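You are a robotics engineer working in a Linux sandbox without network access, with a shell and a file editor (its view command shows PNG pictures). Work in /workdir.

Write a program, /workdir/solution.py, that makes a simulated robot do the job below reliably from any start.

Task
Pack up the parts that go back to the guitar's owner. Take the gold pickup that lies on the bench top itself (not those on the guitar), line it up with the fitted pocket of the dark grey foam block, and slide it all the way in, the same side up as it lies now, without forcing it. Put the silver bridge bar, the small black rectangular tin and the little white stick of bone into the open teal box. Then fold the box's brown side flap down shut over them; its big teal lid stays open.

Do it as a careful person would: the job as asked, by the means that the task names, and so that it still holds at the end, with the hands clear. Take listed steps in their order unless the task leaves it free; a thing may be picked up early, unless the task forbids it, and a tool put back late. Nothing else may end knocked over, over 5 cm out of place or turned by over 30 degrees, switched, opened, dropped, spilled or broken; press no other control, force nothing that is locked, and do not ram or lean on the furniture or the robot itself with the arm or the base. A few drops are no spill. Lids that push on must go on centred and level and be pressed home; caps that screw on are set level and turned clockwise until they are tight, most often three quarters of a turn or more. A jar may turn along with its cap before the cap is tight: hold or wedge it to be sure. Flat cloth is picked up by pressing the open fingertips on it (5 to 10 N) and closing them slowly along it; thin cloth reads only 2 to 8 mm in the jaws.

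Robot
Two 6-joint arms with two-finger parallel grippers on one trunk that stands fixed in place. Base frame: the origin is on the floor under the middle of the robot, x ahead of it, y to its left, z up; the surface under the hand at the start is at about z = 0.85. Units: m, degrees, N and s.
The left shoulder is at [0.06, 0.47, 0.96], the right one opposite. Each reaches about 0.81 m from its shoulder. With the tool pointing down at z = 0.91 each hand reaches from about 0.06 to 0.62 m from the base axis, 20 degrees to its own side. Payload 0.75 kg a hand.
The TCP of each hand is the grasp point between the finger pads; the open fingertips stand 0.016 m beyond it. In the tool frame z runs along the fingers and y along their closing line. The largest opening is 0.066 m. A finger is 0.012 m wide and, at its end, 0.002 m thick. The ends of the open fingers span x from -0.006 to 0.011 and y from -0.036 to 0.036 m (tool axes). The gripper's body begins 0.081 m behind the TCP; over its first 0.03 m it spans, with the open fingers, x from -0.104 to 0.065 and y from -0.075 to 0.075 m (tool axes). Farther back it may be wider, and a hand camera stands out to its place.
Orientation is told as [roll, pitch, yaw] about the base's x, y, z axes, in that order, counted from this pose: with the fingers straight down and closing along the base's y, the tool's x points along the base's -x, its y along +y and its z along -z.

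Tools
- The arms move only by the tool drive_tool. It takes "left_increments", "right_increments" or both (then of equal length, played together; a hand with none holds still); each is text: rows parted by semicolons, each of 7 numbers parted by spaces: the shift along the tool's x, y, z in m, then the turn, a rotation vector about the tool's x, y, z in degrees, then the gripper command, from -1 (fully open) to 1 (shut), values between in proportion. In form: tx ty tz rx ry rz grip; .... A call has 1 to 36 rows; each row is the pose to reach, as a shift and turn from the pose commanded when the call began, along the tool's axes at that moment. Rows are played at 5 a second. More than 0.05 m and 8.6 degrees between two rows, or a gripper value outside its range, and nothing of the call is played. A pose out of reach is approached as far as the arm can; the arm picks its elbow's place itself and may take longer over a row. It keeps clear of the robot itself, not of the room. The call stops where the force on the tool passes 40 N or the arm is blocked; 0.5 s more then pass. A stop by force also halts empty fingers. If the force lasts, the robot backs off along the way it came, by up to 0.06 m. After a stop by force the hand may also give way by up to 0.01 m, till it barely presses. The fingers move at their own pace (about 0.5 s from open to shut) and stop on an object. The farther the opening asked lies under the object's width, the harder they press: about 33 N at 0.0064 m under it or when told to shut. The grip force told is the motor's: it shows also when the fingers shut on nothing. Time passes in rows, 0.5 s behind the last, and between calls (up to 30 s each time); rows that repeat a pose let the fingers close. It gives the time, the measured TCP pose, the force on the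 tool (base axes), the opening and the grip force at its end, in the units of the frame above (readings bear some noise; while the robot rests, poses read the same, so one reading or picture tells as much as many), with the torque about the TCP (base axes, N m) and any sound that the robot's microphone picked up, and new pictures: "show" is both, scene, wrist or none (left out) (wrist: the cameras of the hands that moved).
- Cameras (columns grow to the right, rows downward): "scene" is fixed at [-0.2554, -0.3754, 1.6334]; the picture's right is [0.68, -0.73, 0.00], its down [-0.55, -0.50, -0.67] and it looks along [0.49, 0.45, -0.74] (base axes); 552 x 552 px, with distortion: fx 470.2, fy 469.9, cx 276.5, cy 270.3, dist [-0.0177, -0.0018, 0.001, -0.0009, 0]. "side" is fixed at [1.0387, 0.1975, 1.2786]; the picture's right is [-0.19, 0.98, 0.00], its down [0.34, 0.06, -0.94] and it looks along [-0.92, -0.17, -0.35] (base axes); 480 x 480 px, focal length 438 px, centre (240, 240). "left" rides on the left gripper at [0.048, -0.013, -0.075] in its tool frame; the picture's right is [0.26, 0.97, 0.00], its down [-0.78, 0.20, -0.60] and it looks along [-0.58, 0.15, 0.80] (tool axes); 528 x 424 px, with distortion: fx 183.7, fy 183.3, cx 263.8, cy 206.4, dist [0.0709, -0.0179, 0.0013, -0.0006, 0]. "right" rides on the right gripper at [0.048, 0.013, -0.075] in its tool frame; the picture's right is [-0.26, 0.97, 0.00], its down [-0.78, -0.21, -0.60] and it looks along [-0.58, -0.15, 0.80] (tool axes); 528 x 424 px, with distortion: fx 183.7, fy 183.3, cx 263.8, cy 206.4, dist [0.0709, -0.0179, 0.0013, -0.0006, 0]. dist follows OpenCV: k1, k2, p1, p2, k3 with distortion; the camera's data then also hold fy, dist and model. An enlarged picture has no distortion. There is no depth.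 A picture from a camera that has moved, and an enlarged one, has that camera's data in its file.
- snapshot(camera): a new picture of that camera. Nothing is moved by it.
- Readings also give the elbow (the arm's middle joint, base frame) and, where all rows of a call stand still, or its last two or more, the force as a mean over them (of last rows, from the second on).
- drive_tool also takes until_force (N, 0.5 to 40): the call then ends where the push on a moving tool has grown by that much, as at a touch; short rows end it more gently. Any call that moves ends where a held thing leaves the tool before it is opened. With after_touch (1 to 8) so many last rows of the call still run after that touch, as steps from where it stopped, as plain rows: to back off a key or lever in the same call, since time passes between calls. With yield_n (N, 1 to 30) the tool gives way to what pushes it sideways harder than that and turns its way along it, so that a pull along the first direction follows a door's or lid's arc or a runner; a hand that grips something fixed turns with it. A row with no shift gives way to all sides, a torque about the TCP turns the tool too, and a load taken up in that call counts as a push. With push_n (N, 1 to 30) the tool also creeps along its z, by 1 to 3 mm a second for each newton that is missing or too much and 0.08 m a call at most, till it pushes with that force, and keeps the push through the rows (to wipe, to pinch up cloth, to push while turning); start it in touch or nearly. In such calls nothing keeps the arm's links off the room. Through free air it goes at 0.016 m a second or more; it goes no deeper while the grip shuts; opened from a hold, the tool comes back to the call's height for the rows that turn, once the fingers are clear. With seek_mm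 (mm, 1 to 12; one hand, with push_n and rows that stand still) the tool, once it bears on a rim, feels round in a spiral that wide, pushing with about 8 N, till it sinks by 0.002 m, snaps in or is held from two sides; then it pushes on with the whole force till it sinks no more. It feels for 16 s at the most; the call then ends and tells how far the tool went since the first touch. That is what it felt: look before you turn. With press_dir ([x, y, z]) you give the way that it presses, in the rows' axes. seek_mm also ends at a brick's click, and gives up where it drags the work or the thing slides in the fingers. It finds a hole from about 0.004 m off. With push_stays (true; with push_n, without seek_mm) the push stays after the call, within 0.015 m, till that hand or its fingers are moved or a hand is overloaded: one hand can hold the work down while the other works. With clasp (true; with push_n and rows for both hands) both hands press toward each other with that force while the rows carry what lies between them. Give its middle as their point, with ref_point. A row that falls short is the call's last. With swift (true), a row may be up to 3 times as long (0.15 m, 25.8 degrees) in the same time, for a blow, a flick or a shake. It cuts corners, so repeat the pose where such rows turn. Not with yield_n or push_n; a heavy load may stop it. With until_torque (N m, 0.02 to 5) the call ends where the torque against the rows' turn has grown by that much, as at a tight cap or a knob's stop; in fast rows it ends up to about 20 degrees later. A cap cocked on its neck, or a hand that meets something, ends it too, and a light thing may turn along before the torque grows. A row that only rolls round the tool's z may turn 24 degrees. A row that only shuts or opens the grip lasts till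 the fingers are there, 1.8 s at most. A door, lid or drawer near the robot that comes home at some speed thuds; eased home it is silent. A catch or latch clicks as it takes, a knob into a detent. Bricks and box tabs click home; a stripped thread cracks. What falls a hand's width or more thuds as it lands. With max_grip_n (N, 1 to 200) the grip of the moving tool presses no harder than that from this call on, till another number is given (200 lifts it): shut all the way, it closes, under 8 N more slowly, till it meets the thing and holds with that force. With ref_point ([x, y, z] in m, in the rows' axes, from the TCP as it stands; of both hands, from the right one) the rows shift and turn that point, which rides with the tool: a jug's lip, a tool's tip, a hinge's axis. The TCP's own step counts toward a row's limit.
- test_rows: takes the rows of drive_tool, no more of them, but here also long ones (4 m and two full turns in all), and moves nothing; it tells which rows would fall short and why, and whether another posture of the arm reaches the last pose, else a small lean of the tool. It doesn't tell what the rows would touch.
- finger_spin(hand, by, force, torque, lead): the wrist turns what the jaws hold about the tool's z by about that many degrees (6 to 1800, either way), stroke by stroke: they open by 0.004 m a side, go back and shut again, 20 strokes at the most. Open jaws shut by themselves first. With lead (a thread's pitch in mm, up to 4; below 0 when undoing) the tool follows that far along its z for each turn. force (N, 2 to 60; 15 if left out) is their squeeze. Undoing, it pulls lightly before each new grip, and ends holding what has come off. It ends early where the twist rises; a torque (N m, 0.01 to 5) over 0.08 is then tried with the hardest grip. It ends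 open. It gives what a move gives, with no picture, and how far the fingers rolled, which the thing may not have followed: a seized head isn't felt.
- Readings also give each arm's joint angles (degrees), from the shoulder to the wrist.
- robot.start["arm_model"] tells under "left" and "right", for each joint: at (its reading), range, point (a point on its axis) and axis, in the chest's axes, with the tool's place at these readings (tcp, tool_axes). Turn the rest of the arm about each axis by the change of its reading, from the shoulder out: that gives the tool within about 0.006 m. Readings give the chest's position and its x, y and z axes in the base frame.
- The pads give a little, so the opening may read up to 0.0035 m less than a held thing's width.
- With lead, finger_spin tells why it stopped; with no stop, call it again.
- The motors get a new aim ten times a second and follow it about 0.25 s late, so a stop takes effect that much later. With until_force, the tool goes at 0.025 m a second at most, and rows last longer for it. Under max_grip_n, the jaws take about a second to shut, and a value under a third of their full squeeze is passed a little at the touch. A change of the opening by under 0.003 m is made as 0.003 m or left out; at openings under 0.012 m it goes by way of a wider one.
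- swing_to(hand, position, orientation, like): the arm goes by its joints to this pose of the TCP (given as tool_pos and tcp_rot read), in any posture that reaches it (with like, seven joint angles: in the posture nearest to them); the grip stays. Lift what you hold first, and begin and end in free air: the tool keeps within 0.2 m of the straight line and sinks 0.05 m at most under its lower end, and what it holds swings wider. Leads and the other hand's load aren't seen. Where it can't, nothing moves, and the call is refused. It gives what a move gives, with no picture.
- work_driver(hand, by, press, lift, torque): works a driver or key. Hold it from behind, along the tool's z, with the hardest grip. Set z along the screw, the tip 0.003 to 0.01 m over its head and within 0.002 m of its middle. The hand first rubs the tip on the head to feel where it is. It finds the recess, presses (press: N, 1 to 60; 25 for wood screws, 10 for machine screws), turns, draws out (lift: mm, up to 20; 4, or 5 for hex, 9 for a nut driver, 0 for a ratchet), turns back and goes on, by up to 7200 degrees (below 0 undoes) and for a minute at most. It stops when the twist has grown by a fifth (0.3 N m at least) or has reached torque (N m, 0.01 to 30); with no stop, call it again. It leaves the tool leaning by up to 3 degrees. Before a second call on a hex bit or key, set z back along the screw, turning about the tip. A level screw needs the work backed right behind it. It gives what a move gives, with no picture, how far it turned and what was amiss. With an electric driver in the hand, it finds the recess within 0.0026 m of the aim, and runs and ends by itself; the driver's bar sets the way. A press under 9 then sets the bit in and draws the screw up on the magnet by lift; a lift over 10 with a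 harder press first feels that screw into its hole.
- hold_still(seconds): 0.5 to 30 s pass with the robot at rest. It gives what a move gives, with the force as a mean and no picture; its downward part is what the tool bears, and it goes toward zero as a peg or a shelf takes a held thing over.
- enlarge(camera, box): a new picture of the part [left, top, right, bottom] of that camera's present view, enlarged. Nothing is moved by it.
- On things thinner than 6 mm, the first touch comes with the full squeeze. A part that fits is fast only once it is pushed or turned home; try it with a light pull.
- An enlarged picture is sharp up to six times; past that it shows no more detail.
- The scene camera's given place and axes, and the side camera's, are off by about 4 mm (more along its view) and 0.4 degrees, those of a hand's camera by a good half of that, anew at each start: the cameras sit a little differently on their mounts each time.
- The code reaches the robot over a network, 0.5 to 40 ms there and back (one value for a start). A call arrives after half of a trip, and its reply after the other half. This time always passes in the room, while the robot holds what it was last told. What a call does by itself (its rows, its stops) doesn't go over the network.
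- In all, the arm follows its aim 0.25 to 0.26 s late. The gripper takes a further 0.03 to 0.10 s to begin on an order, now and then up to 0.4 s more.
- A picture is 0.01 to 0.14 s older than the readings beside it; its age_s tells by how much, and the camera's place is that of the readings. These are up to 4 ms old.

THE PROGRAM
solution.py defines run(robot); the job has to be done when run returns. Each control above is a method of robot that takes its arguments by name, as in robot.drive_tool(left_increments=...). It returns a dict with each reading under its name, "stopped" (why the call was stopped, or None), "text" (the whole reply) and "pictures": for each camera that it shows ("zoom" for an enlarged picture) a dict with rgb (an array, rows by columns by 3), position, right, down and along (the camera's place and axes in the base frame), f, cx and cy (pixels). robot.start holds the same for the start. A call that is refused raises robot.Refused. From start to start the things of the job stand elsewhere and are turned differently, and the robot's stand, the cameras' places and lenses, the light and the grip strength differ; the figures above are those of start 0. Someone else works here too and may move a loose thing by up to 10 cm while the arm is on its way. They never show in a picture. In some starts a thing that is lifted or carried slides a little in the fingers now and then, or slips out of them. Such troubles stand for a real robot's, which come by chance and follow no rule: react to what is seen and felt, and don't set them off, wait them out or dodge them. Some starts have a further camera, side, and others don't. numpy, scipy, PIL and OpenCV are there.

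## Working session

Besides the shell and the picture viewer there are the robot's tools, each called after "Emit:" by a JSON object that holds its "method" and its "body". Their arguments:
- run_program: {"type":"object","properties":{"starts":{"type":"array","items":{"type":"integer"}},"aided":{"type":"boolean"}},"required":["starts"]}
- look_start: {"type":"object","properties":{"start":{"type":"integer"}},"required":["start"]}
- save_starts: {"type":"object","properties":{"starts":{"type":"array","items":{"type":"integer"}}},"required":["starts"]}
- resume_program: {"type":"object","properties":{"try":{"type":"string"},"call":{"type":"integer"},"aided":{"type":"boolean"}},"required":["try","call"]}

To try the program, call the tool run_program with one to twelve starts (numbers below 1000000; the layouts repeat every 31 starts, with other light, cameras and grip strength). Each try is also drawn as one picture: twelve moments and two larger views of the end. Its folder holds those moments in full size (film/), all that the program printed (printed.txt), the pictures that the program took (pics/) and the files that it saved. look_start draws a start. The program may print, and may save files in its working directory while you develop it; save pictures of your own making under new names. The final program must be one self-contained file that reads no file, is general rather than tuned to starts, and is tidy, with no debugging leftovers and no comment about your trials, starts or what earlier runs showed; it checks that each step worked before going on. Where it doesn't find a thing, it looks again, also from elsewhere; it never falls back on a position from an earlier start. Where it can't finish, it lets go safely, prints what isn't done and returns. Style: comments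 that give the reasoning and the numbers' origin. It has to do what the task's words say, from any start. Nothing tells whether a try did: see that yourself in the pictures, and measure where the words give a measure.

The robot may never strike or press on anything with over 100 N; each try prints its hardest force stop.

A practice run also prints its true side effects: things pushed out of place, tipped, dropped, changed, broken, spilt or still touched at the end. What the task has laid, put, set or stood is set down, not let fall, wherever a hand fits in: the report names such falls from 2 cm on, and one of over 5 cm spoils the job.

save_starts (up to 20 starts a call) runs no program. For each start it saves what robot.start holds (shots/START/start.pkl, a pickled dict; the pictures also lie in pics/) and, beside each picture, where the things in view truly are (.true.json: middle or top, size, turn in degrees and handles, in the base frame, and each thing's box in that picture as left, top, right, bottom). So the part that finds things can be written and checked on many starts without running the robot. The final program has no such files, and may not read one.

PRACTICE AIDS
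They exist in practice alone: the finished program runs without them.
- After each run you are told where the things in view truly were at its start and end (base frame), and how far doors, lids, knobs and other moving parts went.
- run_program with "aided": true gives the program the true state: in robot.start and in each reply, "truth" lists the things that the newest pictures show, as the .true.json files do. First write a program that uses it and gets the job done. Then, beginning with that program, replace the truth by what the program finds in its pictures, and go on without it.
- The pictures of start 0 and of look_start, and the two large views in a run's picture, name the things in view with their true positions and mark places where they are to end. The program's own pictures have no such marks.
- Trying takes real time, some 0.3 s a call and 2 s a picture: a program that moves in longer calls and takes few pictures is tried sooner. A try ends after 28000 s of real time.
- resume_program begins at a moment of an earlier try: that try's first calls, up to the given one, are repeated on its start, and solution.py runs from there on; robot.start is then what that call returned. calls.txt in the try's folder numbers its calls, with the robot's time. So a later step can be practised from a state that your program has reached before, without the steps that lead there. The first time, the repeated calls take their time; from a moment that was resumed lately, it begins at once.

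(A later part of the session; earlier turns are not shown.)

Emit:
{"method": "run_program", "body": {"starts": [108,109,110,111,112,113,114,115,116,117,118,119], "aided": true}}

```text
start 108: the program did not end by itself; ended at 268 s after 149 calls; force stops 0; side effects: pick tin is still touched; pick tin lid is still touched; picture: runs/029_start108/film.png
truly, at the start (base frame, m): new neck pickup middle [0.298, 0.31, 0.865], turned -74.0 degrees; foam tray pocket top [0.384, 0.157, 0.854], turned 66.0 degrees; nickel guitar bridge middle [0.344, -0.308, 0.857], turned -141.0 degrees; pickup box top [0.311, -0.153, 0.853], turned -144.0 degrees; pick tin middle [0.427, -0.367, 0.854], turned -163.0 degrees; bone nut blank middle [0.389, -0.443, 0.854], turned -148.0 degrees; box flap middle [0.377, -0.104, 0.932], turned to 126.0 degrees (shut 0.0, open 170.0); felt polishing block middle [0.525, 0.465, 0.864], turned -114.0 degrees; felt oil dauber middle [0.51, 0.38, 0.877], turned -55.0 degrees; box lid middle [0.371, -0.236, 0.974], turned to 118.2 degrees (shut 0.0, open 175.0); oil pad tin middle [0.53, 0.56, 0.856], turned -90.0 degrees; meter key middle [0.642, 0.458, 0.875], slid to -0.0 (shut 0.0, open 0.002); gauss meter middle [0.674, 0.465, 0.863], turned -78.0 degrees; gold control knob middle [0.535, 0.23, 0.857], turned -90.0 degrees; pickup box middle [0.311, -0.153, 0.878], turned -144.0 degrees; pick tin lid middle [0.427, -0.366, 0.86], turned to -0.0 degrees (shut 0.0, open 120.0)
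truly, at the end (base frame, m): new neck pickup middle [0.384, 0.16, 0.869], turned -112.0 degrees; foam tray pocket top [0.383, 0.16, 0.854], turned 67.0 degrees; nickel guitar bridge middle [0.33, -0.136, 0.86], turned -54.0 degrees; pickup box top [0.311, -0.153, 0.853], turned -144.0 degrees; pick tin middle [0.403, -0.087, 1.01], turned -149.0 degrees; bone nut blank middle [0.389, -0.443, 0.854], turned -148.0 degrees; box flap middle [0.377, -0.104, 0.932], turned to 126.0 degrees (shut 0.0, open 170.0); pick tin lid middle [0.401, -0.085, 1.015], turned to -0.0 degrees (shut 0.0, open 120.0); box lid middle [0.371, -0.236, 0.974], turned to 118.2 degrees (shut 0.0, open 175.0); pickup box middle [0.311, -0.153, 0.878], turned -144.0 degrees; gold control knob middle [0.502, -0.115, 0.857], turned -90.0 degrees; gold control knob middle [0.498, 0.122, 0.857], turned -90.0 degrees; foam tray middle [0.38, 0.16, 0.862], turned 67.0 degrees; guitar pick middle [0.496, -0.3, 0.851], turned -80.0 degrees; gold control knob middle [0.52, 0.16, 0.857], turned -90.0 degrees; vibrato arm middle [0.713, -0.071, 0.942], turned to 0.0 degrees (shut 0.0, open 130.0)
truly, parts that move: box flap turns from 0 (shut) to 170 (open) degrees: 126 at the start, 126 to 126 on the way, 126 at the end; box lid turns from 0 (shut) to 175 (open) degrees: 118.2 at the start, 118.2 to 118.2 on the way, 118.2 at the end; meter key slides from 0 (shut) to 2 (open) mm: -0 at the start, -0 to -0 on the way, -0 at the end; pick tin lid turns from 0 (shut) to 120 (open) degrees: -0 at the start, -0 to -0 on the way, -0 at the end; scale key slides from 0 (shut) to 2 (open) mm: -0 at the start, -0 to -0 on the way, -0 at the end; neck tone pot shaft turns from 0 (shut) to 300 (open) degrees: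 95 at the start, 95 to 95 on the way, 95 at the end; vibrato arm turns from 0 (shut) to 130 (open) degrees: 0 at the start, 0 to 0 on the way, 0 at the end; vibrato rocker turns from -2 (shut) to 12 (open) degrees: -0 at the start, -0 to -0 on the way, -0 at the end
  0.6  0.3] worst 2.0
== prepare ['tin'] t 128.2 cpu 30
  [35] t133 r spot tin 1.00 d[-0.9 -5.1 -2. ] err [-3.7  1.5 -2. ] yaw 0.6
  calib [ 0.2 -0.9  0.8  0.7 -0.4  2.6  0.6  0.3] worst 0.3
  [36] t136 r spot tin 1.00 d[0.6 0.9 0.2] err [-3.5  2.4  0.2] yaw 0.6
  calib [ 0.2 -0.8  0.8  0.7 -0.4  2.6  0.6  0.2] worst 0.7
  [37] t141 r spot tin 0.98 d[-0.2 -0.5 -0. ] err [-3.8  1.3 -0. ] yaw 0.3
  calib [ 0.2 -0.9  0.9  0.7 -0.5  2.6  0.7  0.2] worst 0.8
== prepare ['bone'] t 140.7 cpu 31
  [38] t143 r spot bone 0.99 d[-0.4 -4.6 -1.1] err [-4.   1.3 -1.1] yaw 0.4
  calib [ 0.2 -0.9  0.9  0.7 -0.5  2.6  0.7  0.2] worst 0.0
  [39] t146 r spot bone 0.82 d[ 0.4  2.  -1.5] err [-3.9  3.3 -1.5] yaw 0.5
  calib [ 0.2 -0.8  0.9  0.7 -0.5  2.6  0.6  0. ] worst 0.9
  [40] t151 r spot bone 0.99 d[ 0.6 -1.3 -0.8] err [-3.2  0.4 -0.8] yaw 0.2
  calib [ 0.2 -0.8  0.8  0.7 -0.5  2.7  0.6 -0. ] worst 1.1
== pack ['bridge'] t 151.1 cpu 31
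  [41] t157 r spot bridge 0.96 d[0.1 0.1 1.4] err [-3.1 -0.7  1.4] yaw -0.1
  [42] t166 r spot bridge 0.88 d[0.7 3.3 1.5] err [-2.5  2.6  1.5] yaw -0.0
   truth moved bridge [ 71. -19.] yaw 0 [0.85, 0.864] 0
  [43] t168 r spot bridge NONE
Trouble: the bridge is not where it was.
  [44] t172 r spot bridge NONE
  [45] t181 r spot bridge 0.62 d[ 46.8 -46.9  -0.2] err [-26.6 -25.3  -0.2] yaw 6.8
  [46] t191 r spot bridge 0.83 d[20.5 26.9 -2.7] err [-6.1  1.6 -2.7] yaw 0.9
Trouble: the bridge is not where it was.
  [47] t193 r spot bridge 0.99 d[3.2 0.9 1.5] err [-2.9  2.5  1.5] yaw 0.8
  [48] t202 r spot bridge 0.96 d[-1.6 -1.5  0.4] err [-4.5  1.   0.4] yaw 0.8
  [49] t204 r spot bridge 0.99 d[ 0.5 -0.3  1.6] err [-4.   0.7  1.6] yaw 0.9
  touch miss [-0.1  0.1 -1.1] F [2.2, -1.3, 9.4]
  grip 11.0
   truth moved bridge [-91. 188.] yaw 88 [0.924, 0.941] 14
  [50] t226 r spot box 0.65 d[7.4 0.1 2.5] err [-0.3 -5.2  2.5] yaw 4.8
   truth moved bridge [-26. -27.] yaw -75 [1.055, 1.07] 1
  [51] t230 r spot box 0.82 d[4.8 2.8 1. ] err [-2.9 -2.6  1. ] yaw 0.5
  touch miss [ 0.8  0.8 -0.1] F [1.7, 2.2, 7.2]
   truth moved bridge [32. 30.] yaw 74 [0.853, 0.867] 0
  [52] t241 r spot bridge 0.98 d[ 0.1 -0.8  1.3] err [-2.5 -0.9  4.3] yaw 0.3
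== pack ['tin'] t 241.3 cpu 41
  [53] t251 r spot tin 0.99 d[ 1.2  0.1 -2.3] err [-2.6  1.8 -2.3] yaw 0.5
  [54] t253 r spot tin 1.00 d[-0.2 -0.1 -1.6] err [-2.9  1.7 -1.6] yaw 0.5
  [55] t255 r spot tin 0.99 d[ 0.9  0.8 -0.2] err [-1.9  2.5 -0.2] yaw 0.5
  touch miss [-0.9 -0.4 -0.2] F [3.2, 0.9, 6.6]
  grip 30.2

start 109: the program ran to its end; ended at 351 s after 186 calls; force stops 0; side effects: none; picture: runs/029_start109/film.png
truly, at the start (base frame, m): new neck pickup middle [0.297, 0.397, 0.865], turned -24.0 degrees; foam tray pocket top [0.296, 0.155, 0.854], turned -138.0 degrees; nickel guitar bridge middle [0.298, -0.349, 0.857], turned 147.0 degrees; pickup box top [0.384, -0.073, 0.853], turned -75.0 degrees; pick tin middle [0.416, -0.213, 0.854], turned -173.0 degrees; bone nut blank middle [0.462, -0.4, 0.854], turned 101.0 degrees; box flap middle [0.361, 0.006, 0.932], turned to 126.0 degrees (shut 0.0, open 170.0); foam tray middle [0.299, 0.153, 0.862], turned -138.0 degrees; box lid middle [0.482, -0.046, 0.974], turned to 118.2 degrees (shut 0.0, open 175.0); pick tin lid middle [0.416, -0.212, 0.86], turned to -0.0 degrees (shut 0.0, open 120.0); pickup box middle [0.384, -0.073, 0.878], turned -75.0 degrees; guitar pick middle [0.496, -0.25, 0.851], turned -80.0 degrees; guitar pick middle [0.496, -0.321, 0.851], turned 40.0 degrees; gold control knob middle [0.498, 0.172, 0.857], turned -90.0 degrees; gold control knob middle [0.502, -0.065, 0.857], turned -90.0 degrees; gold control knob middle [0.52, 0.21, 0.857], turned -90.0 degrees
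truly, at the end (base frame, m): new neck pickup middle [0.294, 0.155, 0.869], turned -138.0 degrees; foam tray pocket top [0.295, 0.155, 0.854], turned -138.0 degrees; nickel guitar bridge middle [0.418, -0.072, 0.86], turned 108.0 degrees; pickup box top [0.387, -0.079, 0.853], turned -72.0 degrees; pick tin middle [0.38, -0.099, 0.857], turned 18.0 degrees; bone nut blank middle [0.367, -0.055, 0.857], turned 18.0 degrees; box flap middle [0.376, -0.047, 0.907], turned to -0.0 degrees (shut 0.0, open 170.0); felt oil dauber middle [0.51, 0.43, 0.877], turned -55.0 degrees; felt polishing block middle [0.525, 0.515, 0.864], turned -114.0 degrees; soldering block middle [0.52, -0.485, 0.859], turned -90.0 degrees; oil pad tin middle [0.53, 0.61, 0.856], turned -90.0 degrees; guitar pick middle [0.496, -0.321, 0.851], turned 40.0 degrees; foam tray middle [0.298, 0.153, 0.862], turned -138.0 degrees; brass wool tip cleaner middle [0.55, -0.67, 0.863], turned -90.0 degrees; gold control knob middle [0.535, 0.28, 0.857], turned -90.0 degrees; guitar pick middle [0.496, -0.25, 0.851], turned -80.0 degrees
truly, parts that move: box flap turns from 0 (shut) to 170 (open) degrees: 126 at the start, -0 to 126.1 on the way, -0 at the end; box lid turns from 0 (shut) to 175 (open) degrees: 118.2 at the start, 118.2 to 118.5 on the way, 118.5 at the end; pick tin lid turns from 0 (shut) to 120 (open) degrees: -0 at the start, -0 to -0 on the way, -0 at the end; neck tone pot shaft turns from 0 (shut) to 300 (open) degrees: 95 at the start, 95 to 95 on the way, 95 at the end; vibrato arm turns from 0 (shut) to 130 (open) degrees: 0 at the start, 0 to 0 on the way, 0 at the end

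start 110: the program ran to its end; ended at 394 s after 222 calls; force stops 0; side effects: none; picture: runs/029_start110/film.png
truly, at the start (base frame, m): new neck pickup middle [0.455, 0.395, 0.865], turned -90.0 degrees; foam tray pocket top [0.427, 0.187, 0.854], turned 50.0 degrees; nickel guitar bridge middle [0.412, -0.152, 0.857], turned -66.0 degrees; pickup box top [0.467, -0.02, 0.853], turned -90.0 degrees; pick tin middle [0.481, -0.193, 0.854], turned -44.0 degrees; bone nut blank middle [0.415, -0.26, 0.854], turned -1.0 degrees; box flap middle [0.466, 0.063, 0.932], turned to 126.0 degrees (shut 0.0, open 170.0); pick tin lid middle [0.481, -0.193, 0.86], turned to -0.0 degrees (shut 0.0, open 120.0); foam tray middle [0.424, 0.188, 0.862], turned 50.0 degrees; pickup box middle [0.467, -0.02, 0.878], turned -90.0 degrees; box lid middle [0.569, -0.02, 0.974], turned to 118.2 degrees (shut 0.0, open 175.0); guitar pick middle [0.546, -0.2, 0.851], turned -80.0 degrees; guitar pick middle [0.546, -0.271, 0.851], turned 40.0 degrees; gold control knob middle [0.552, -0.015, 0.857], turned -90.0 degrees; gold control knob middle [0.548, 0.222, 0.857], turned -90.0 degrees; gold control knob middle [0.57, 0.26, 0.857], turned -90.0 degrees
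truly, at the end (base frame, m): new neck pickup middle [0.427, 0.186, 0.869], turned -130.0 degrees; foam tray pocket top [0.427, 0.186, 0.854], turned 50.0 degrees; nickel guitar bridge middle [0.466, 0.004, 0.86], turned 0.0 degrees; pickup box top [0.469, -0.024, 0.853], turned -90.0 degrees; pick tin middle [0.498, -0.035, 0.857], turned -88.0 degrees; bone nut blank middle [0.449, -0.033, 0.857], turned -90.0 degrees; box flap middle [0.468, 0.011, 0.907], turned to -0.0 degrees (shut 0.0, open 170.0); felt oil dauber middle [0.56, 0.48, 0.877], turned -55.0 degrees; soldering block middle [0.57, -0.435, 0.859], turned -90.0 degrees; felt polishing block middle [0.575, 0.565, 0.864], turned -114.0 degrees; foam tray middle [0.423, 0.187, 0.862], turned 50.0 degrees; brass wool tip cleaner middle [0.6, -0.62, 0.863], turned -90.0 degrees; oil pad tin middle [0.58, 0.66, 0.856], turned -90.0 degrees; guitar pick middle [0.546, -0.271, 0.851], turned 40.0 degrees
truly, parts that move: box flap turns from 0 (shut) to 170 (open) degrees: 126 at the start, -0 to 126 on the way, -0 at the end; pick tin lid turns from 0 (shut) to 120 (open) degrees: -0 at the start, -0 to -0 on the way, -0 at the end; box lid turns from 0 (shut) to 175 (open) degrees: 118.2 at the start, 118.2 to 118.5 on the way, 118.5 at the end; neck tone pot shaft turns from 0 (shut) to 300 (open) degrees: 95 at the start, 95 to 95 on the way, 95 at the end; vibrato arm turns from 0 (shut) to 130 (open) degrees: 0 at the start, 0 to 0 on the way, 0 at the end

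start 111: the program ran to its end; ended at 347 s after 188 calls; force stops 2, the hardest at 40 N; side effects: none; picture: runs/029_start111/film.png
truly, at the start (base frame, m): new neck pickup middle [0.429, 0.387, 0.865], turned -121.0 degrees; foam tray pocket top [0.334, 0.166, 0.854], turned -79.0 degrees; nickel guitar bridge middle [0.26, -0.102, 0.857], turned 92.0 degrees; pickup box top [0.385, -0.066, 0.853], turned -97.0 degrees; pick tin middle [0.446, -0.281, 0.854], turned -116.0 degrees; bone nut blank middle [0.409, -0.385, 0.854], turned 114.0 degrees; box flap middle [0.395, 0.016, 0.932], turned to 126.0 degrees (shut 0.0, open 170.0); foam tray middle [0.337, 0.168, 0.862], turned -79.0 degrees; box lid middle [0.487, -0.079, 0.974], turned to 118.2 degrees (shut 0.0, open 175.0); pickup box middle [0.385, -0.066, 0.878], turned -97.0 degrees; pick tin lid middle [0.445, -0.281, 0.86], turned to -0.0 degrees (shut 0.0, open 120.0); gold control knob middle [0.498, 0.172, 0.857], turned -90.0 degrees; guitar pick middle [0.496, -0.25, 0.851], turned -80.0 degrees; gold control knob middle [0.52, 0.21, 0.857], turned -90.0 degrees; guitar pick middle [0.496, -0.321, 0.851], turned 40.0 degrees; gold control knob middle [0.502, -0.065, 0.857], turned -90.0 degrees
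truly, at the end (base frame, m): new neck pickup middle [0.336, 0.169, 0.869], turned -79.0 degrees; foam tray pocket top [0.336, 0.169, 0.854], turned -78.0 degrees; nickel guitar bridge middle [0.383, -0.04, 0.86], turned 173.0 degrees; pickup box top [0.385, -0.069, 0.853], turned -97.0 degrees; pick tin middle [0.411, -0.085, 0.857], turned -96.0 degrees; bone nut blank middle [0.365, -0.081, 0.857], turned 83.0 degrees; box flap middle [0.389, -0.035, 0.907], turned to -0.0 degrees (shut 0.0, open 170.0); felt oil dauber middle [0.51, 0.43, 0.877], turned -55.0 degrees; felt polishing block middle [0.525, 0.515, 0.864], turned -114.0 degrees; soldering block middle [0.52, -0.485, 0.859], turned -90.0 degrees; oil pad tin middle [0.53, 0.61, 0.856], turned -90.0 degrees; guitar pick middle [0.496, -0.321, 0.851], turned 40.0 degrees; foam tray middle [0.339, 0.171, 0.862], turned -78.0 degrees; brass wool tip cleaner middle [0.55, -0.67, 0.863], turned -90.0 degrees; guitar pick middle [0.496, -0.25, 0.851], turned -80.0 degrees; gold control knob middle [0.535, 0.28, 0.857], turned -90.0 degrees
truly, parts that move: box flap turns from 0 (shut) to 170 (open) degrees: 126 at the start, -0 to 126 on the way, -0 at the end; box lid turns from 0 (shut) to 175 (open) degrees: 118.2 at the start, 118.2 to 118.4 on the way, 118.4 at the end; pick tin lid turns from 0 (shut) to 120 (open) degrees: -0 at the start, -0 to -0 on the way, -0 at the end; neck tone pot shaft turns from 0 (shut) to 300 (open) degrees: 95 at the start, 95 to 95 on the way, 95 at the end; meter key slides from 0 (shut) to 2 (open) mm: -0 at the start, -0 to -0 on the way, -0 at the end; vibrato arm turns from 0 (shut) to 130 (open) degrees: 0 at the start, 0 to 0 on the way, 0 at the end

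start 112: the program ran to its end; ended at 363 s after 181 calls; force stops 0; side effects: none; picture: runs/029_start112/film.png
truly, at the start (base frame, m): new neck pickup middle [0.412, 0.344, 0.865], turned -13.0 degrees; foam tray pocket top [0.402, 0.202, 0.854], turned -87.0 degrees; nickel guitar bridge middle [0.274, -0.201, 0.857], turned 9.0 degrees; pickup box top [0.321, 0.012, 0.853], turned -163.0 degrees; pick tin middle [0.419, -0.233, 0.854], turned -110.0 degrees; bone nut blank middle [0.358, -0.33, 0.854], turned 55.0 degrees; box flap middle [0.4, 0.037, 0.932], turned to 126.0 degrees (shut 0.0, open 170.0); box lid middle [0.352, -0.086, 0.974], turned to 118.2 degrees (shut 0.0, open 175.0); pick tin lid middle [0.418, -0.233, 0.86], turned to -0.0 degrees (shut 0.0, open 120.0); pickup box middle [0.321, 0.012, 0.878], turned -163.0 degrees; foam tray middle [0.406, 0.203, 0.862], turned -87.0 degrees; guitar pick middle [0.496, -0.2, 0.851], turned -80.0 degrees; guitar pick middle [0.496, -0.271, 0.851], turned 40.0 degrees; gold control knob middle [0.502, -0.015, 0.857], turned -90.0 degrees; gold control knob middle [0.498, 0.222, 0.857], turned -90.0 degrees; gold control knob middle [0.52, 0.26, 0.857], turned -90.0 degrees
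truly, at the end (base frame, m): new neck pickup middle [0.404, 0.204, 0.869], turned 93.0 degrees; foam tray pocket top [0.404, 0.204, 0.854], turned -87.0 degrees; nickel guitar bridge middle [0.349, 0.01, 0.86], turned -73.0 degrees; pickup box top [0.318, 0.011, 0.853], turned -163.0 degrees; pick tin middle [0.307, -0.014, 0.857], turned 17.0 degrees; bone nut blank middle [0.303, 0.027, 0.857], turned -163.0 degrees; box flap middle [0.351, 0.022, 0.907], turned to -0.0 degrees (shut 0.0, open 170.0); felt oil dauber middle [0.51, 0.48, 0.877], turned -55.0 degrees; felt polishing block middle [0.525, 0.565, 0.864], turned -114.0 degrees; soldering block middle [0.52, -0.435, 0.859], turned -90.0 degrees; brass wool tip cleaner middle [0.55, -0.62, 0.863], turned -90.0 degrees; foam tray middle [0.407, 0.205, 0.862], turned -87.0 degrees; gold control knob middle [0.535, 0.33, 0.857], turned -90.0 degrees; guitar pick middle [0.496, -0.271, 0.851], turned 40.0 degrees; gold control knob middle [0.52, 0.26, 0.857], turned -90.0 degrees; box lid middle [0.349, -0.087, 0.974], turned to 118.6 degrees (shut 0.0, open 175.0)
truly, parts that move: box flap turns from 0 (shut) to 170 (open) degrees: 126 at the start, -0 to 126.1 on the way, -0 at the end; box lid turns from 0 (shut) to 175 (open) degrees: 118.2 at the start, 118.2 to 118.6 on the way, 118.6 at the end; pick tin lid turns from 0 (shut) to 120 (open) degrees: -0 at the start, -0 to -0 on the way, -0 at the end; neck tone pot shaft turns from 0 (shut) to 300 (open) degrees: 95 at the start, 95 to 95 on the way, 95 at the end; bridge tone pot shaft turns from 0 (shut) to 300 (open) degrees: 205 at the start, 205 to 205 on the way, 205 at the end; vibrato arm turns from 0 (shut) to 130 (open) degrees: 0 at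 the start, 0 to 0 on the way, 0 at the end

start 113: the program ran to its end; ended at 357 s after 193 calls; force stops 0; side effects: none; picture: runs/029_start113/film.png
truly, at the start (base frame, m): new neck pickup middle [0.41, 0.394, 0.865], turned 157.0 degrees; foam tray pocket top [0.301, 0.063, 0.854], turned -173.0 degrees; nickel guitar bridge middle [0.289, -0.317, 0.857], turned 178.0 degrees; pickup box top [0.39, -0.123, 0.853], turned 105.0 degrees; pick tin middle [0.448, -0.309, 0.854], turned -167.0 degrees; bone nut blank middle [0.392, -0.361, 0.854], turned 118.0 degrees; box flap middle [0.412, -0.203, 0.932], turned to 126.0 degrees (shut 0.0, open 170.0); box lid middle [0.291, -0.15, 0.974], turned to 118.2 degrees (shut 0.0, open 175.0); gold guitar bridge middle [0.505, 0.695, 0.857], turned -76.0 degrees; oil pad tin middle [0.53, 0.56, 0.856], turned -90.0 degrees; felt polishing block middle [0.525, 0.465, 0.864], turned -114.0 degrees; mixing cup middle [0.51, 0.79, 0.867], turned -90.0 degrees; lid middle [0.57, 0.88, 1.043], turned -90.0 degrees; felt oil dauber middle [0.51, 0.38, 0.877], turned -55.0 degrees; pickup box middle [0.39, -0.123, 0.878], turned 105.0 degrees; water bottle middle [0.57, 0.88, 0.949], turned -90.0 degrees
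truly, at the end (base frame, m): new neck pickup middle [0.302, 0.065, 0.869], turned -173.0 degrees; foam tray pocket top [0.303, 0.065, 0.854], turned -173.0 degrees; nickel guitar bridge middle [0.414, -0.109, 0.86], turned -75.0 degrees; pickup box top [0.39, -0.12, 0.853], turned 105.0 degrees; pick tin middle [0.374, -0.148, 0.857], turned -165.0 degrees; bone nut blank middle [0.371, -0.107, 0.857], turned -165.0 degrees; box flap middle [0.399, -0.153, 0.907], turned to -0.0 degrees (shut 0.0, open 170.0); soldering block middle [0.52, -0.535, 0.859], turned -90.0 degrees; felt oil dauber middle [0.51, 0.38, 0.877], turned -55.0 degrees; box lid middle [0.291, -0.148, 0.974], turned to 118.4 degrees (shut 0.0, open 175.0); felt polishing block middle [0.525, 0.465, 0.864], turned -114.0 degrees; guitar pick middle [0.496, -0.371, 0.851], turned 40.0 degrees; oil pad tin middle [0.53, 0.56, 0.856], turned -90.0 degrees; guitar pick middle [0.496, -0.3, 0.851], turned -80.0 degrees; gold guitar bridge middle [0.505, 0.695, 0.857], turned -76.0 degrees; guitar pick middle [0.592, -0.43, 0.853], turned 110.0 degrees
truly, parts that move: box flap turns from 0 (shut) to 170 (open) degrees: 126 at the start, -0 to 126 on the way, -0 at the end; box lid turns from 0 (shut) to 175 (open) degrees: 118.2 at the start, 118.2 to 118.4 on the way, 118.4 at the end; scale key slides from 0 (shut) to 2 (open) mm: -0 at the start, -0 to -0 on the way, -0 at the end; meter key slides from 0 (shut) to 2 (open) mm: -0 at the start, -0 to -0 on the way, -0 at the end; pick tin lid turns from 0 (shut) to 120 (open) degrees: -0 at the start, -0 to -0 on the way, -0 at the end; vibrato arm turns from 0 (shut) to 130 (open) degrees: 0 at the start, 0 to 0 on the way, 0 at the end

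start 114: the program ran to its end; ended at 325 s after 179 calls; force stops 0; side effects: none; picture: runs/029_start114/film.png
truly, at the start (base frame, m): new neck pickup middle [0.319, 0.411, 0.865], turned 90.0 degrees; foam tray pocket top [0.369, 0.184, 0.854], turned 147.0 degrees; nickel guitar bridge middle [0.355, -0.065, 0.857], turned -125.0 degrees; pickup box top [0.467, -0.02, 0.853], turned -90.0 degrees; pick tin middle [0.449, -0.316, 0.854], turned 23.0 degrees; bone nut blank middle [0.392, -0.23, 0.854], turned 108.0 degrees; box flap middle [0.466, 0.063, 0.932], turned to 126.0 degrees (shut 0.0, open 170.0); foam tray middle [0.368, 0.18, 0.862], turned 147.0 degrees; pickup box middle [0.467, -0.02, 0.878], turned -90.0 degrees; box lid middle [0.569, -0.02, 0.974], turned to 118.2 degrees (shut 0.0, open 175.0); pick tin lid middle [0.449, -0.317, 0.86], turned to -0.0 degrees (shut 0.0, open 120.0); gold control knob middle [0.552, -0.015, 0.857], turned -90.0 degrees; guitar pick middle [0.546, -0.2, 0.851], turned -80.0 degrees; gold control knob middle [0.548, 0.222, 0.857], turned -90.0 degrees; guitar pick middle [0.546, -0.271, 0.851], turned 40.0 degrees; gold control knob middle [0.57, 0.26, 0.857], turned -90.0 degrees
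truly, at the end (base frame, m): new neck pickup middle [0.368, 0.187, 0.869], turned 146.0 degrees; foam tray pocket top [0.368, 0.187, 0.854], turned 147.0 degrees; nickel guitar bridge middle [0.455, 0.016, 0.86], turned 180.0 degrees; pickup box top [0.466, -0.02, 0.853], turned -90.0 degrees; pick tin middle [0.494, -0.03, 0.857], turned -90.0 degrees; bone nut blank middle [0.453, -0.033, 0.857], turned 92.0 degrees; box flap middle [0.466, 0.014, 0.907], turned to -0.0 degrees (shut 0.0, open 170.0); felt oil dauber middle [0.56, 0.48, 0.877], turned -55.0 degrees; soldering block middle [0.57, -0.435, 0.859], turned -90.0 degrees; felt polishing block middle [0.575, 0.565, 0.864], turned -114.0 degrees; foam tray middle [0.367, 0.183, 0.862], turned 147.0 degrees; brass wool tip cleaner middle [0.6, -0.62, 0.863], turned -90.0 degrees; oil pad tin middle [0.58, 0.66, 0.856], turned -90.0 degrees
truly, parts that move: box flap turns from 0 (shut) to 170 (open) degrees: 126 at the start, -0 to 126 on the way, -0 at the end; box lid turns from 0 (shut) to 175 (open) degrees: 118.2 at the start, 118.2 to 118.3 on the way, 118.3 at the end; pick tin lid turns from 0 (shut) to 120 (open) degrees: -0 at the start, -0 to -0 on the way, -0 at the end; neck tone pot shaft turns from 0 (shut) to 300 (open) degrees: 95 at the start, 95 to 95 on the way, 95 at the end; vibrato arm turns from 0 (shut) to 130 (open) degrees: 0 at the start, 0 to 0 on the way, 0 at the end

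start 115: the program ran to its end; ended at 326 s after 187 calls; force stops 0; side effects: none; picture: runs/029_start115/film.png
truly, at the start (base frame, m): new neck pickup middle [0.348, 0.414, 0.865], turned -114.0 degrees; foam tray pocket top [0.337, 0.206, 0.854], turned -30.0 degrees; nickel guitar bridge middle [0.277, -0.128, 0.857], turned -102.0 degrees; pickup box top [0.406, 0.039, 0.853], turned -93.0 degrees; pick tin middle [0.473, -0.268, 0.854], turned 13.0 degrees; bone nut blank middle [0.362, -0.261, 0.854], turned -154.0 degrees; box flap middle [0.41, 0.122, 0.932], turned to 126.0 degrees (shut 0.0, open 170.0); foam tray middle [0.338, 0.21, 0.862], turned -30.0 degrees; box lid middle [0.508, 0.034, 0.974], turned to 118.2 degrees (shut 0.0, open 175.0); pickup box middle [0.406, 0.039, 0.878], turned -93.0 degrees; gold control knob middle [0.548, 0.222, 0.857], turned -90.0 degrees; gold control knob middle [0.57, 0.26, 0.857], turned -90.0 degrees; pick tin lid middle [0.473, -0.269, 0.86], turned to -0.0 degrees (shut 0.0, open 120.0); gold control knob middle [0.552, -0.015, 0.857], turned -90.0 degrees; guitar pick middle [0.546, -0.2, 0.851], turned -80.0 degrees; gold control knob middle [0.585, 0.33, 0.857], turned -90.0 degrees
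truly, at the end (base frame, m): new neck pickup middle [0.335, 0.205, 0.869], turned 151.0 degrees; foam tray pocket top [0.334, 0.205, 0.854], turned -29.0 degrees; nickel guitar bridge middle [0.403, 0.057, 0.86], turned -4.0 degrees; pickup box top [0.407, 0.036, 0.853], turned -93.0 degrees; pick tin middle [0.434, 0.012, 0.857], turned 87.0 degrees; bone nut blank middle [0.394, 0.015, 0.857], turned -91.0 degrees; box flap middle [0.408, 0.07, 0.907], turned to -0.0 degrees (shut 0.0, open 170.0); foam tray middle [0.335, 0.209, 0.862], turned -29.0 degrees; felt oil dauber middle [0.56, 0.48, 0.877], turned -55.0 degrees; soldering block middle [0.57, -0.435, 0.859], turned -90.0 degrees; felt polishing block middle [0.575, 0.565, 0.864], turned -114.0 degrees; brass wool tip cleaner middle [0.6, -0.62, 0.863], turned -90.0 degrees; oil pad tin middle [0.58, 0.66, 0.856], turned -90.0 degrees; gold control knob middle [0.585, 0.33, 0.857], turned -90.0 degrees; guitar pick middle [0.546, -0.271, 0.851], turned 40.0 degrees
truly, parts that move: box flap turns from 0 (shut) to 170 (open) degrees: 126 at the start, -0 to 126 on the way, -0 at the end; box lid turns from 0 (shut) to 175 (open) degrees: 118.2 at the start, 118.2 to 118.3 on the way, 118.3 at the end; pick tin lid turns from 0 (shut) to 120 (open) degrees: -0 at the start, -0 to 0.4 on the way, 0.1 at the end; neck tone pot shaft turns from 0 (shut) to 300 (open) degrees: 95 at the start, 95 to 95 on the way, 95 at the end; meter key slides from 0 (shut) to 2 (open) mm: -0 at the start, -0 to -0 on the way, -0 at the end; vibrato arm turns from 0 (shut) to 130 (open) degrees: 0 at the start, 0 to 0 on the way, 0 at the end

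start 116: the program ran to its end; ended at 373 s after 208 calls; force stops 0; side effects: none; picture: runs/029_start116/film.png
truly, at the start (base frame, m): new neck pickup middle [0.249, 0.351, 0.865], turned -108.0 degrees; foam tray pocket top [0.334, 0.158, 0.854], turned 29.0 degrees; nickel guitar bridge middle [0.336, -0.153, 0.857], turned -97.0 degrees; pickup box top [0.351, -0.003, 0.853], turned 93.0 degrees; pick tin middle [0.433, -0.291, 0.854], turned 119.0 degrees; bone nut blank middle [0.38, -0.391, 0.854], turned -78.0 degrees; box flap middle [0.356, -0.085, 0.932], turned to 126.0 degrees (shut 0.0, open 170.0); box lid middle [0.249, -0.008, 0.974], turned to 118.2 degrees (shut 0.0, open 175.0); foam tray middle [0.331, 0.161, 0.862], turned 29.0 degrees; pickup box middle [0.351, -0.003, 0.878], turned 93.0 degrees; pick tin lid middle [0.433, -0.291, 0.86], turned to -0.0 degrees (shut 0.0, open 120.0); gold control knob middle [0.498, 0.172, 0.857], turned -90.0 degrees; guitar pick middle [0.496, -0.25, 0.851], turned -80.0 degrees; gold control knob middle [0.52, 0.21, 0.857], turned -90.0 degrees; guitar pick middle [0.496, -0.321, 0.851], turned 40.0 degrees; gold control knob middle [0.502, -0.065, 0.857], turned -90.0 degrees
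truly, at the end (base frame, m): new neck pickup middle [0.325, 0.167, 0.869], turned -151.0 degrees; foam tray pocket top [0.326, 0.167, 0.854], turned 29.0 degrees; nickel guitar bridge middle [0.354, 0.035, 0.86], turned 3.0 degrees; pick tin middle [0.374, -0.006, 0.857], turned -86.0 degrees; bone nut blank middle [0.335, -0.008, 0.857], turned -87.0 degrees; box flap middle [0.357, -0.035, 0.907], turned to -0.0 degrees (shut 0.0, open 170.0); felt oil dauber middle [0.51, 0.43, 0.877], turned -55.0 degrees; soldering block middle [0.52, -0.485, 0.859], turned -90.0 degrees; felt polishing block middle [0.525, 0.515, 0.864], turned -114.0 degrees; oil pad tin middle [0.53, 0.61, 0.856], turned -90.0 degrees; guitar pick middle [0.496, -0.321, 0.851], turned 40.0 degrees; foam tray middle [0.324, 0.17, 0.862], turned 29.0 degrees; brass wool tip cleaner middle [0.55, -0.67, 0.863], turned -90.0 degrees; guitar pick middle [0.496, -0.25, 0.851], turned -80.0 degrees; gold guitar bridge middle [0.505, 0.745, 0.857], turned -76.0 degrees; guitar pick middle [0.592, -0.38, 0.853], turned 110.0 degrees
truly, parts that move: box flap turns from 0 (shut) to 170 (open) degrees: 126 at the start, -0 to 126.1 on the way, -0 at the end; box lid turns from 0 (shut) to 175 (open) degrees: 118.2 at the start, 118.2 to 118.4 on the way, 118.4 at the end; pick tin lid turns from 0 (shut) to 120 (open) degrees: -0 at the start, -0 to -0 on the way, -0 at the end; neck tone pot shaft turns from 0 (shut) to 300 (open) degrees: 95 at the start, 95 to 95 on the way, 95 at the end; vibrato arm turns from 0 (shut) to 130 (open) degrees: 0 at the start, 0 to 0 on the way, 0 at the end; vibrato rocker turns from -2 (shut) to 12 (open) degrees: -0 at the start, -0 to -0 on the way, -0 at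 the end

start 117: the program ran to its end; ended at 321 s after 168 calls; force stops 0; side effects: none; picture: runs/029_start117/film.png
truly, at the start (base frame, m): new neck pickup middle [0.261, 0.3, 0.865], turned 169.0 degrees; foam tray pocket top [0.278, 0.168, 0.854], turned -37.0 degrees; nickel guitar bridge middle [0.349, -0.266, 0.857], turned -57.0 degrees; pickup box top [0.349, -0.037, 0.853], turned 101.0 degrees; pick tin middle [0.433, -0.164, 0.854], turned 6.0 degrees; bone nut blank middle [0.269, -0.304, 0.854], turned 127.0 degrees; box flap middle [0.366, -0.118, 0.932], turned to 126.0 degrees (shut 0.0, open 170.0); box lid middle [0.249, -0.057, 0.974], turned to 118.2 degrees (shut 0.0, open 175.0); pickup box middle [0.349, -0.037, 0.878], turned 101.0 degrees; pick tin lid middle [0.433, -0.165, 0.86], turned to -0.0 degrees (shut 0.0, open 120.0); foam tray middle [0.279, 0.171, 0.862], turned -37.0 degrees; guitar pick middle [0.496, -0.25, 0.851], turned -80.0 degrees; guitar pick middle [0.496, -0.321, 0.851], turned 40.0 degrees; gold control knob middle [0.502, -0.065, 0.857], turned -90.0 degrees; gold control knob middle [0.498, 0.172, 0.857], turned -90.0 degrees; alcohol pad dish middle [0.615, -0.29, 0.858], turned -90.0 degrees
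truly, at the end (base frame, m): new neck pickup middle [0.274, 0.168, 0.869], turned 143.0 degrees; foam tray pocket top [0.275, 0.168, 0.854], turned -37.0 degrees; nickel guitar bridge middle [0.351, -0.013, 0.86], turned 11.0 degrees; pickup box top [0.351, -0.04, 0.853], turned 101.0 degrees; pick tin middle [0.372, -0.056, 0.857], turned -139.0 degrees; bone nut blank middle [0.321, -0.067, 0.857], turned 103.0 degrees; box flap middle [0.358, -0.073, 0.907], turned to -0.0 degrees (shut 0.0, open 170.0); felt oil dauber middle [0.51, 0.43, 0.877], turned -55.0 degrees; soldering block middle [0.52, -0.485, 0.859], turned -90.0 degrees; felt polishing block middle [0.525, 0.515, 0.864], turned -114.0 degrees; guitar pick middle [0.496, -0.321, 0.851], turned 40.0 degrees; oil pad tin middle [0.53, 0.61, 0.856], turned -90.0 degrees; foam tray middle [0.276, 0.171, 0.862], turned -37.0 degrees; brass wool tip cleaner middle [0.55, -0.67, 0.863], turned -90.0 degrees; guitar pick middle [0.496, -0.25, 0.851], turned -80.0 degrees; guitar pick middle [0.592, -0.38, 0.853], turned 110.0 degrees
truly, parts that move: box flap turns from 0 (shut) to 170 (open) degrees: 126 at the start, -0 to 126 on the way, -0 at the end; box lid turns from 0 (shut) to 175 (open) degrees: 118.2 at the start, 118.2 to 118.3 on the way, 118.3 at the end; pick tin lid turns from 0 (shut) to 120 (open) degrees: -0 at the start, -0 to -0 on the way, -0 at the end; neck tone pot shaft turns from 0 (shut) to 300 (open) degrees: 95 at the start, 95 to 95 on the way, 95 at the end; vibrato arm turns from 0 (shut) to 130 (open) degrees: 0 at the start, 0 to 0 on the way, 0 at the end; vibrato rocker turns from -2 (shut) to 12 (open) degrees: -0 at the start, -0 to -0 on the way, -0 at the end

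start 118: the program ran to its end; ended at 334 s after 180 calls; force stops 0; side effects: none; picture: runs/029_start118/film.png
truly, at the start (base frame, m): new neck pickup middle [0.274, 0.238, 0.865], turned 92.0 degrees; foam tray pocket top [0.377, 0.213, 0.854], turned 166.0 degrees; nickel guitar bridge middle [0.259, -0.254, 0.857], turned -13.0 degrees; pickup box top [0.323, -0.081, 0.853], turned -51.0 degrees; pick tin middle [0.375, -0.225, 0.854], turned 84.0 degrees; bone nut blank middle [0.272, -0.385, 0.854], turned 120.0 degrees; box flap middle [0.271, -0.017, 0.932], turned to 126.0 degrees (shut 0.0, open 170.0); box lid middle [0.403, -0.016, 0.974], turned to 118.2 degrees (shut 0.0, open 175.0); pickup box middle [0.323, -0.081, 0.878], turned -51.0 degrees; foam tray middle [0.377, 0.209, 0.862], turned 166.0 degrees; pick tin lid middle [0.376, -0.225, 0.86], turned to -0.0 degrees (shut 0.0, open 120.0); gold control knob middle [0.498, 0.122, 0.857], turned -90.0 degrees; gold control knob middle [0.52, 0.16, 0.857], turned -90.0 degrees; gold control knob middle [0.502, -0.115, 0.857], turned -90.0 degrees; guitar pick middle [0.496, -0.3, 0.851], turned -80.0 degrees; guitar pick middle [0.496, -0.371, 0.851], turned 40.0 degrees
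truly, at the end (base frame, m): new neck pickup middle [0.376, 0.215, 0.869], turned 166.0 degrees; foam tray pocket top [0.376, 0.216, 0.854], turned 166.0 degrees; nickel guitar bridge middle [0.369, -0.086, 0.86], turned -63.0 degrees; pickup box top [0.332, -0.091, 0.853], turned -52.0 degrees; pick tin middle [0.333, -0.111, 0.857], turned 39.0 degrees; bone nut blank middle [0.312, -0.082, 0.857], turned -143.0 degrees; box flap middle [0.31, -0.064, 0.907], turned to -0.0 degrees (shut 0.0, open 170.0); soldering block middle [0.52, -0.535, 0.859], turned -90.0 degrees; guitar pick middle [0.496, -0.371, 0.851], turned 40.0 degrees; felt polishing block middle [0.525, 0.465, 0.864], turned -114.0 degrees; felt oil dauber middle [0.51, 0.38, 0.877], turned -55.0 degrees; oil pad tin middle [0.53, 0.56, 0.856], turned -90.0 degrees; foam tray middle [0.376, 0.212, 0.862], turned 166.0 degrees; guitar pick middle [0.496, -0.3, 0.851], turned -80.0 degrees; gold guitar bridge middle [0.505, 0.695, 0.857], turned -76.0 degrees; guitar pick middle [0.592, -0.43, 0.853], turned 110.0 degrees
truly, parts that move: box flap turns from 0 (shut) to 170 (open) degrees: 126 at the start, -0 to 126.3 on the way, -0 at the end; box lid turns from 0 (shut) to 175 (open) degrees: 118.2 at the start, 118.2 to 119.9 on the way, 119.9 at the end; pick tin lid turns from 0 (shut) to 120 (open) degrees: -0 at the start, -0 to -0 on the way, -0 at the end; vibrato arm turns from 0 (shut) to 130 (open) degrees: 0 at the start, 0 to 0 on the way, 0 at the end

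start 119: the program ran to its end; ended at 406 s after 205 calls; force stops 0; side effects: none; picture: runs/029_start119/film.png
truly, at the start (base frame, m): new neck pickup middle [0.408, 0.362, 0.865], turned -57.0 degrees; foam tray pocket top [0.274, 0.154, 0.854], turned 136.0 degrees; nickel guitar bridge middle [0.295, -0.311, 0.857], turned 168.0 degrees; pickup box top [0.321, -0.127, 0.853], turned -166.0 degrees; pick tin middle [0.408, -0.271, 0.854], turned -157.0 degrees; bone nut blank middle [0.305, -0.37, 0.854], turned 63.0 degrees; box flap middle [0.401, -0.107, 0.932], turned to 126.0 degrees (shut 0.0, open 170.0); box lid middle [0.345, -0.227, 0.974], turned to 118.2 degrees (shut 0.0, open 175.0); gold guitar bridge middle [0.505, 0.695, 0.857], turned -76.0 degrees; oil pad tin middle [0.53, 0.56, 0.856], turned -90.0 degrees; pick tin lid middle [0.408, -0.271, 0.86], turned to -0.0 degrees (shut 0.0, open 120.0); mixing cup middle [0.51, 0.79, 0.867], turned -90.0 degrees; pickup box middle [0.321, -0.127, 0.878], turned -166.0 degrees; felt polishing block middle [0.525, 0.465, 0.864], turned -114.0 degrees; guitar pick middle [0.496, -0.3, 0.851], turned -80.0 degrees; guitar pick middle [0.496, -0.371, 0.851], turned 40.0 degrees
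truly, at the end (base frame, m): new neck pickup middle [0.271, 0.158, 0.869], turned -44.0 degrees; foam tray pocket top [0.273, 0.158, 0.854], turned 136.0 degrees; nickel guitar bridge middle [0.357, -0.12, 0.86], turned -77.0 degrees; pickup box top [0.321, -0.125, 0.853], turned -166.0 degrees; pick tin middle [0.326, -0.153, 0.857], turned 14.0 degrees; bone nut blank middle [0.31, -0.11, 0.857], turned 12.0 degrees; box flap middle [0.354, -0.116, 0.907], turned to -0.0 degrees (shut 0.0, open 170.0); box lid middle [0.345, -0.225, 0.974], turned to 118.4 degrees (shut 0.0, open 175.0); soldering block middle [0.52, -0.535, 0.859], turned -90.0 degrees; guitar pick middle [0.496, -0.371, 0.851], turned 40.0 degrees; felt oil dauber middle [0.51, 0.38, 0.877], turned -55.0 degrees; felt polishing block middle [0.525, 0.465, 0.864], turned -114.0 degrees; oil pad tin middle [0.53, 0.56, 0.856], turned -90.0 degrees; guitar pick middle [0.496, -0.3, 0.851], turned -80.0 degrees; foam tray middle [0.271, 0.155, 0.862], turned 136.0 degrees; gold guitar bridge middle [0.505, 0.695, 0.857], turned -76.0 degrees
truly, parts that move: box flap turns from 0 (shut) to 170 (open) degrees: 126 at the start, -0 to 126 on the way, -0 at the end; box lid turns from 0 (shut) to 175 (open) degrees: 118.2 at the start, 118.2 to 118.4 on the way, 118.4 at the end; pick tin lid turns from 0 (shut) to 120 (open) degrees: -0 at the start, -0 to -0 on the way, -0 at the end; scale key slides from 0 (shut) to 2 (open) mm: -0 at the start, -0 to -0 on the way, -0 at the end; meter key slides from 0 (shut) to 2 (open) mm: -0 at the start, -0 to -0 on the way, -0 at the end; vibrato arm turns from 0 (shut) to 130 (open) degrees: 0 at the start, 0 to 0 on the way, 0 at the end
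```

```bash
cd /workdir && ls -la runs/029_start108 && tail -5 runs/029_start108/calls.txt | cut -c1-300 && tail -8 runs/029_start108/printed.txt | cut -c1-200; ls -la --time-style=full-iso runs/029_start1*/calls.txt; free -m; df -h /workdir | tail -1; ps aux --sort=-%mem | head -5 | cut -c1-160
```

```text
total 1312
drwxr-xr-x  4 agent agent    4096 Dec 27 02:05 .
drwxr-xr-x 86 agent agent    4096 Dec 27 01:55 ..
-rw-r--r--  1 agent agent    3085 Jan  1  1970 calls.txt
drwxr-xr-x  2 agent agent    4096 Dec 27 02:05 film
-rw-r--r--  1 agent agent 1217784 Jan  1  1970 film.png
drwxr-xr-x  2 agent agent    4096 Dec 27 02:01 pics
-rw-r--r--  1 agent agent    6625 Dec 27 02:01 printed.txt
-rw-r--r--  1 agent agent   90402 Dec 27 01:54 solution.py
145 256.8 s drive_tool
146 258.3 s drive_tool
147 259.4 s drive_tool
148 261.2 s drive_tool
149 268.1 s drive_tool
   truth moved bridge [32. 30.] yaw 74 [0.853, 0.867] 0
  [52] t241 r spot bridge 0.98 d[ 0.1 -0.8  1.3] err [-2.5 -0.9  4.3] yaw 0.3
== pack ['tin'] t 241.3 cpu 41
  [53] t251 r spot tin 0.99 d[ 1.2  0.1 -2.3] err [-2.6  1.8 -2.3] yaw 0.5
  [54] t253 r spot tin 1.00 d[-0.2 -0.1 -1.6] err [-2.9  1.7 -1.6] yaw 0.5
  [55] t255 r spot tin 0.99 d[ 0.9  0.8 -0.2] err [-1.9  2.5 -0.2] yaw 0.5
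  touch miss [-0.9 -0.4 -0.2] F [3.2, 0.9, 6.6]
  grip 30.2
-rw-r--r-- 1 agent agent 3085 1970-01-01 00:00:00.000000000 +0000 runs/029_start108/calls.txt
-rw-r--r-- 1 agent agent 3921 1970-01-01 00:00:00.000000000 +0000 runs/029_start109/calls.txt
-rw-r--r-- 1 agent agent 4694 1970-01-01 00:00:00.000000000 +0000 runs/029_start110/calls.txt
-rw-r--r-- 1 agent agent 3957 1970-01-01 00:00:00.000000000 +0000 runs/029_start111/calls.txt
-rw-r--r-- 1 agent agent 3805 1970-01-01 00:00:00.000000000 +0000 runs/029_start112/calls.txt
-rw-r--r-- 1 agent agent 4043 1970-01-01 00:00:00.000000000 +0000 runs/029_start113/calls.txt
-rw-r--r-- 1 agent agent 3755 1970-01-01 00:00:00.000000000 +0000 runs/029_start114/calls.txt
-rw-r--r-- 1 agent agent 3928 1970-01-01 00:00:00.000000000 +0000 runs/029_start115/calls.txt
-rw-r--r-- 1 agent agent 4369 1970-01-01 00:00:00.000000000 +0000 runs/029_start116/calls.txt
-rw-r--r-- 1 agent agent 3510 1970-01-01 00:00:00.000000000 +0000 runs/029_start117/calls.txt
-rw-r--r-- 1 agent agent 3765 1970-01-01 00:00:00.000000000 +0000 runs/029_start118/calls.txt
-rw-r--r-- 1 agent agent 4333 1970-01-01 00:00:00.000000000 +0000 runs/029_start119/calls.txt
               total        used        free      shared  buff/cache   available
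Mem:            3984         310        3736          13         123        3674
Swap:              0           0           0
/dev/vda        252G  5.2G   76G   7% /
USER       PID %CPU %MEM    VSZ   RSS TTY      STAT START   TIME COMMAND
root         1  0.5  0.3  66516 13984 ?        S<Ll Dec26   2:20 /process_api --firecracker-init --addr 0.0.0.0:2024 --max-ws-buffer-size 32768 --block-local-co
agent    20519  0.0  0.1   7112  4240 ?        R    02:30   0:00 ps aux --sort=-%mem
agent      446  0.0  0.0   6056  3320 ?        Ss   Dec26   0:01 bash /dev/fd/3
```

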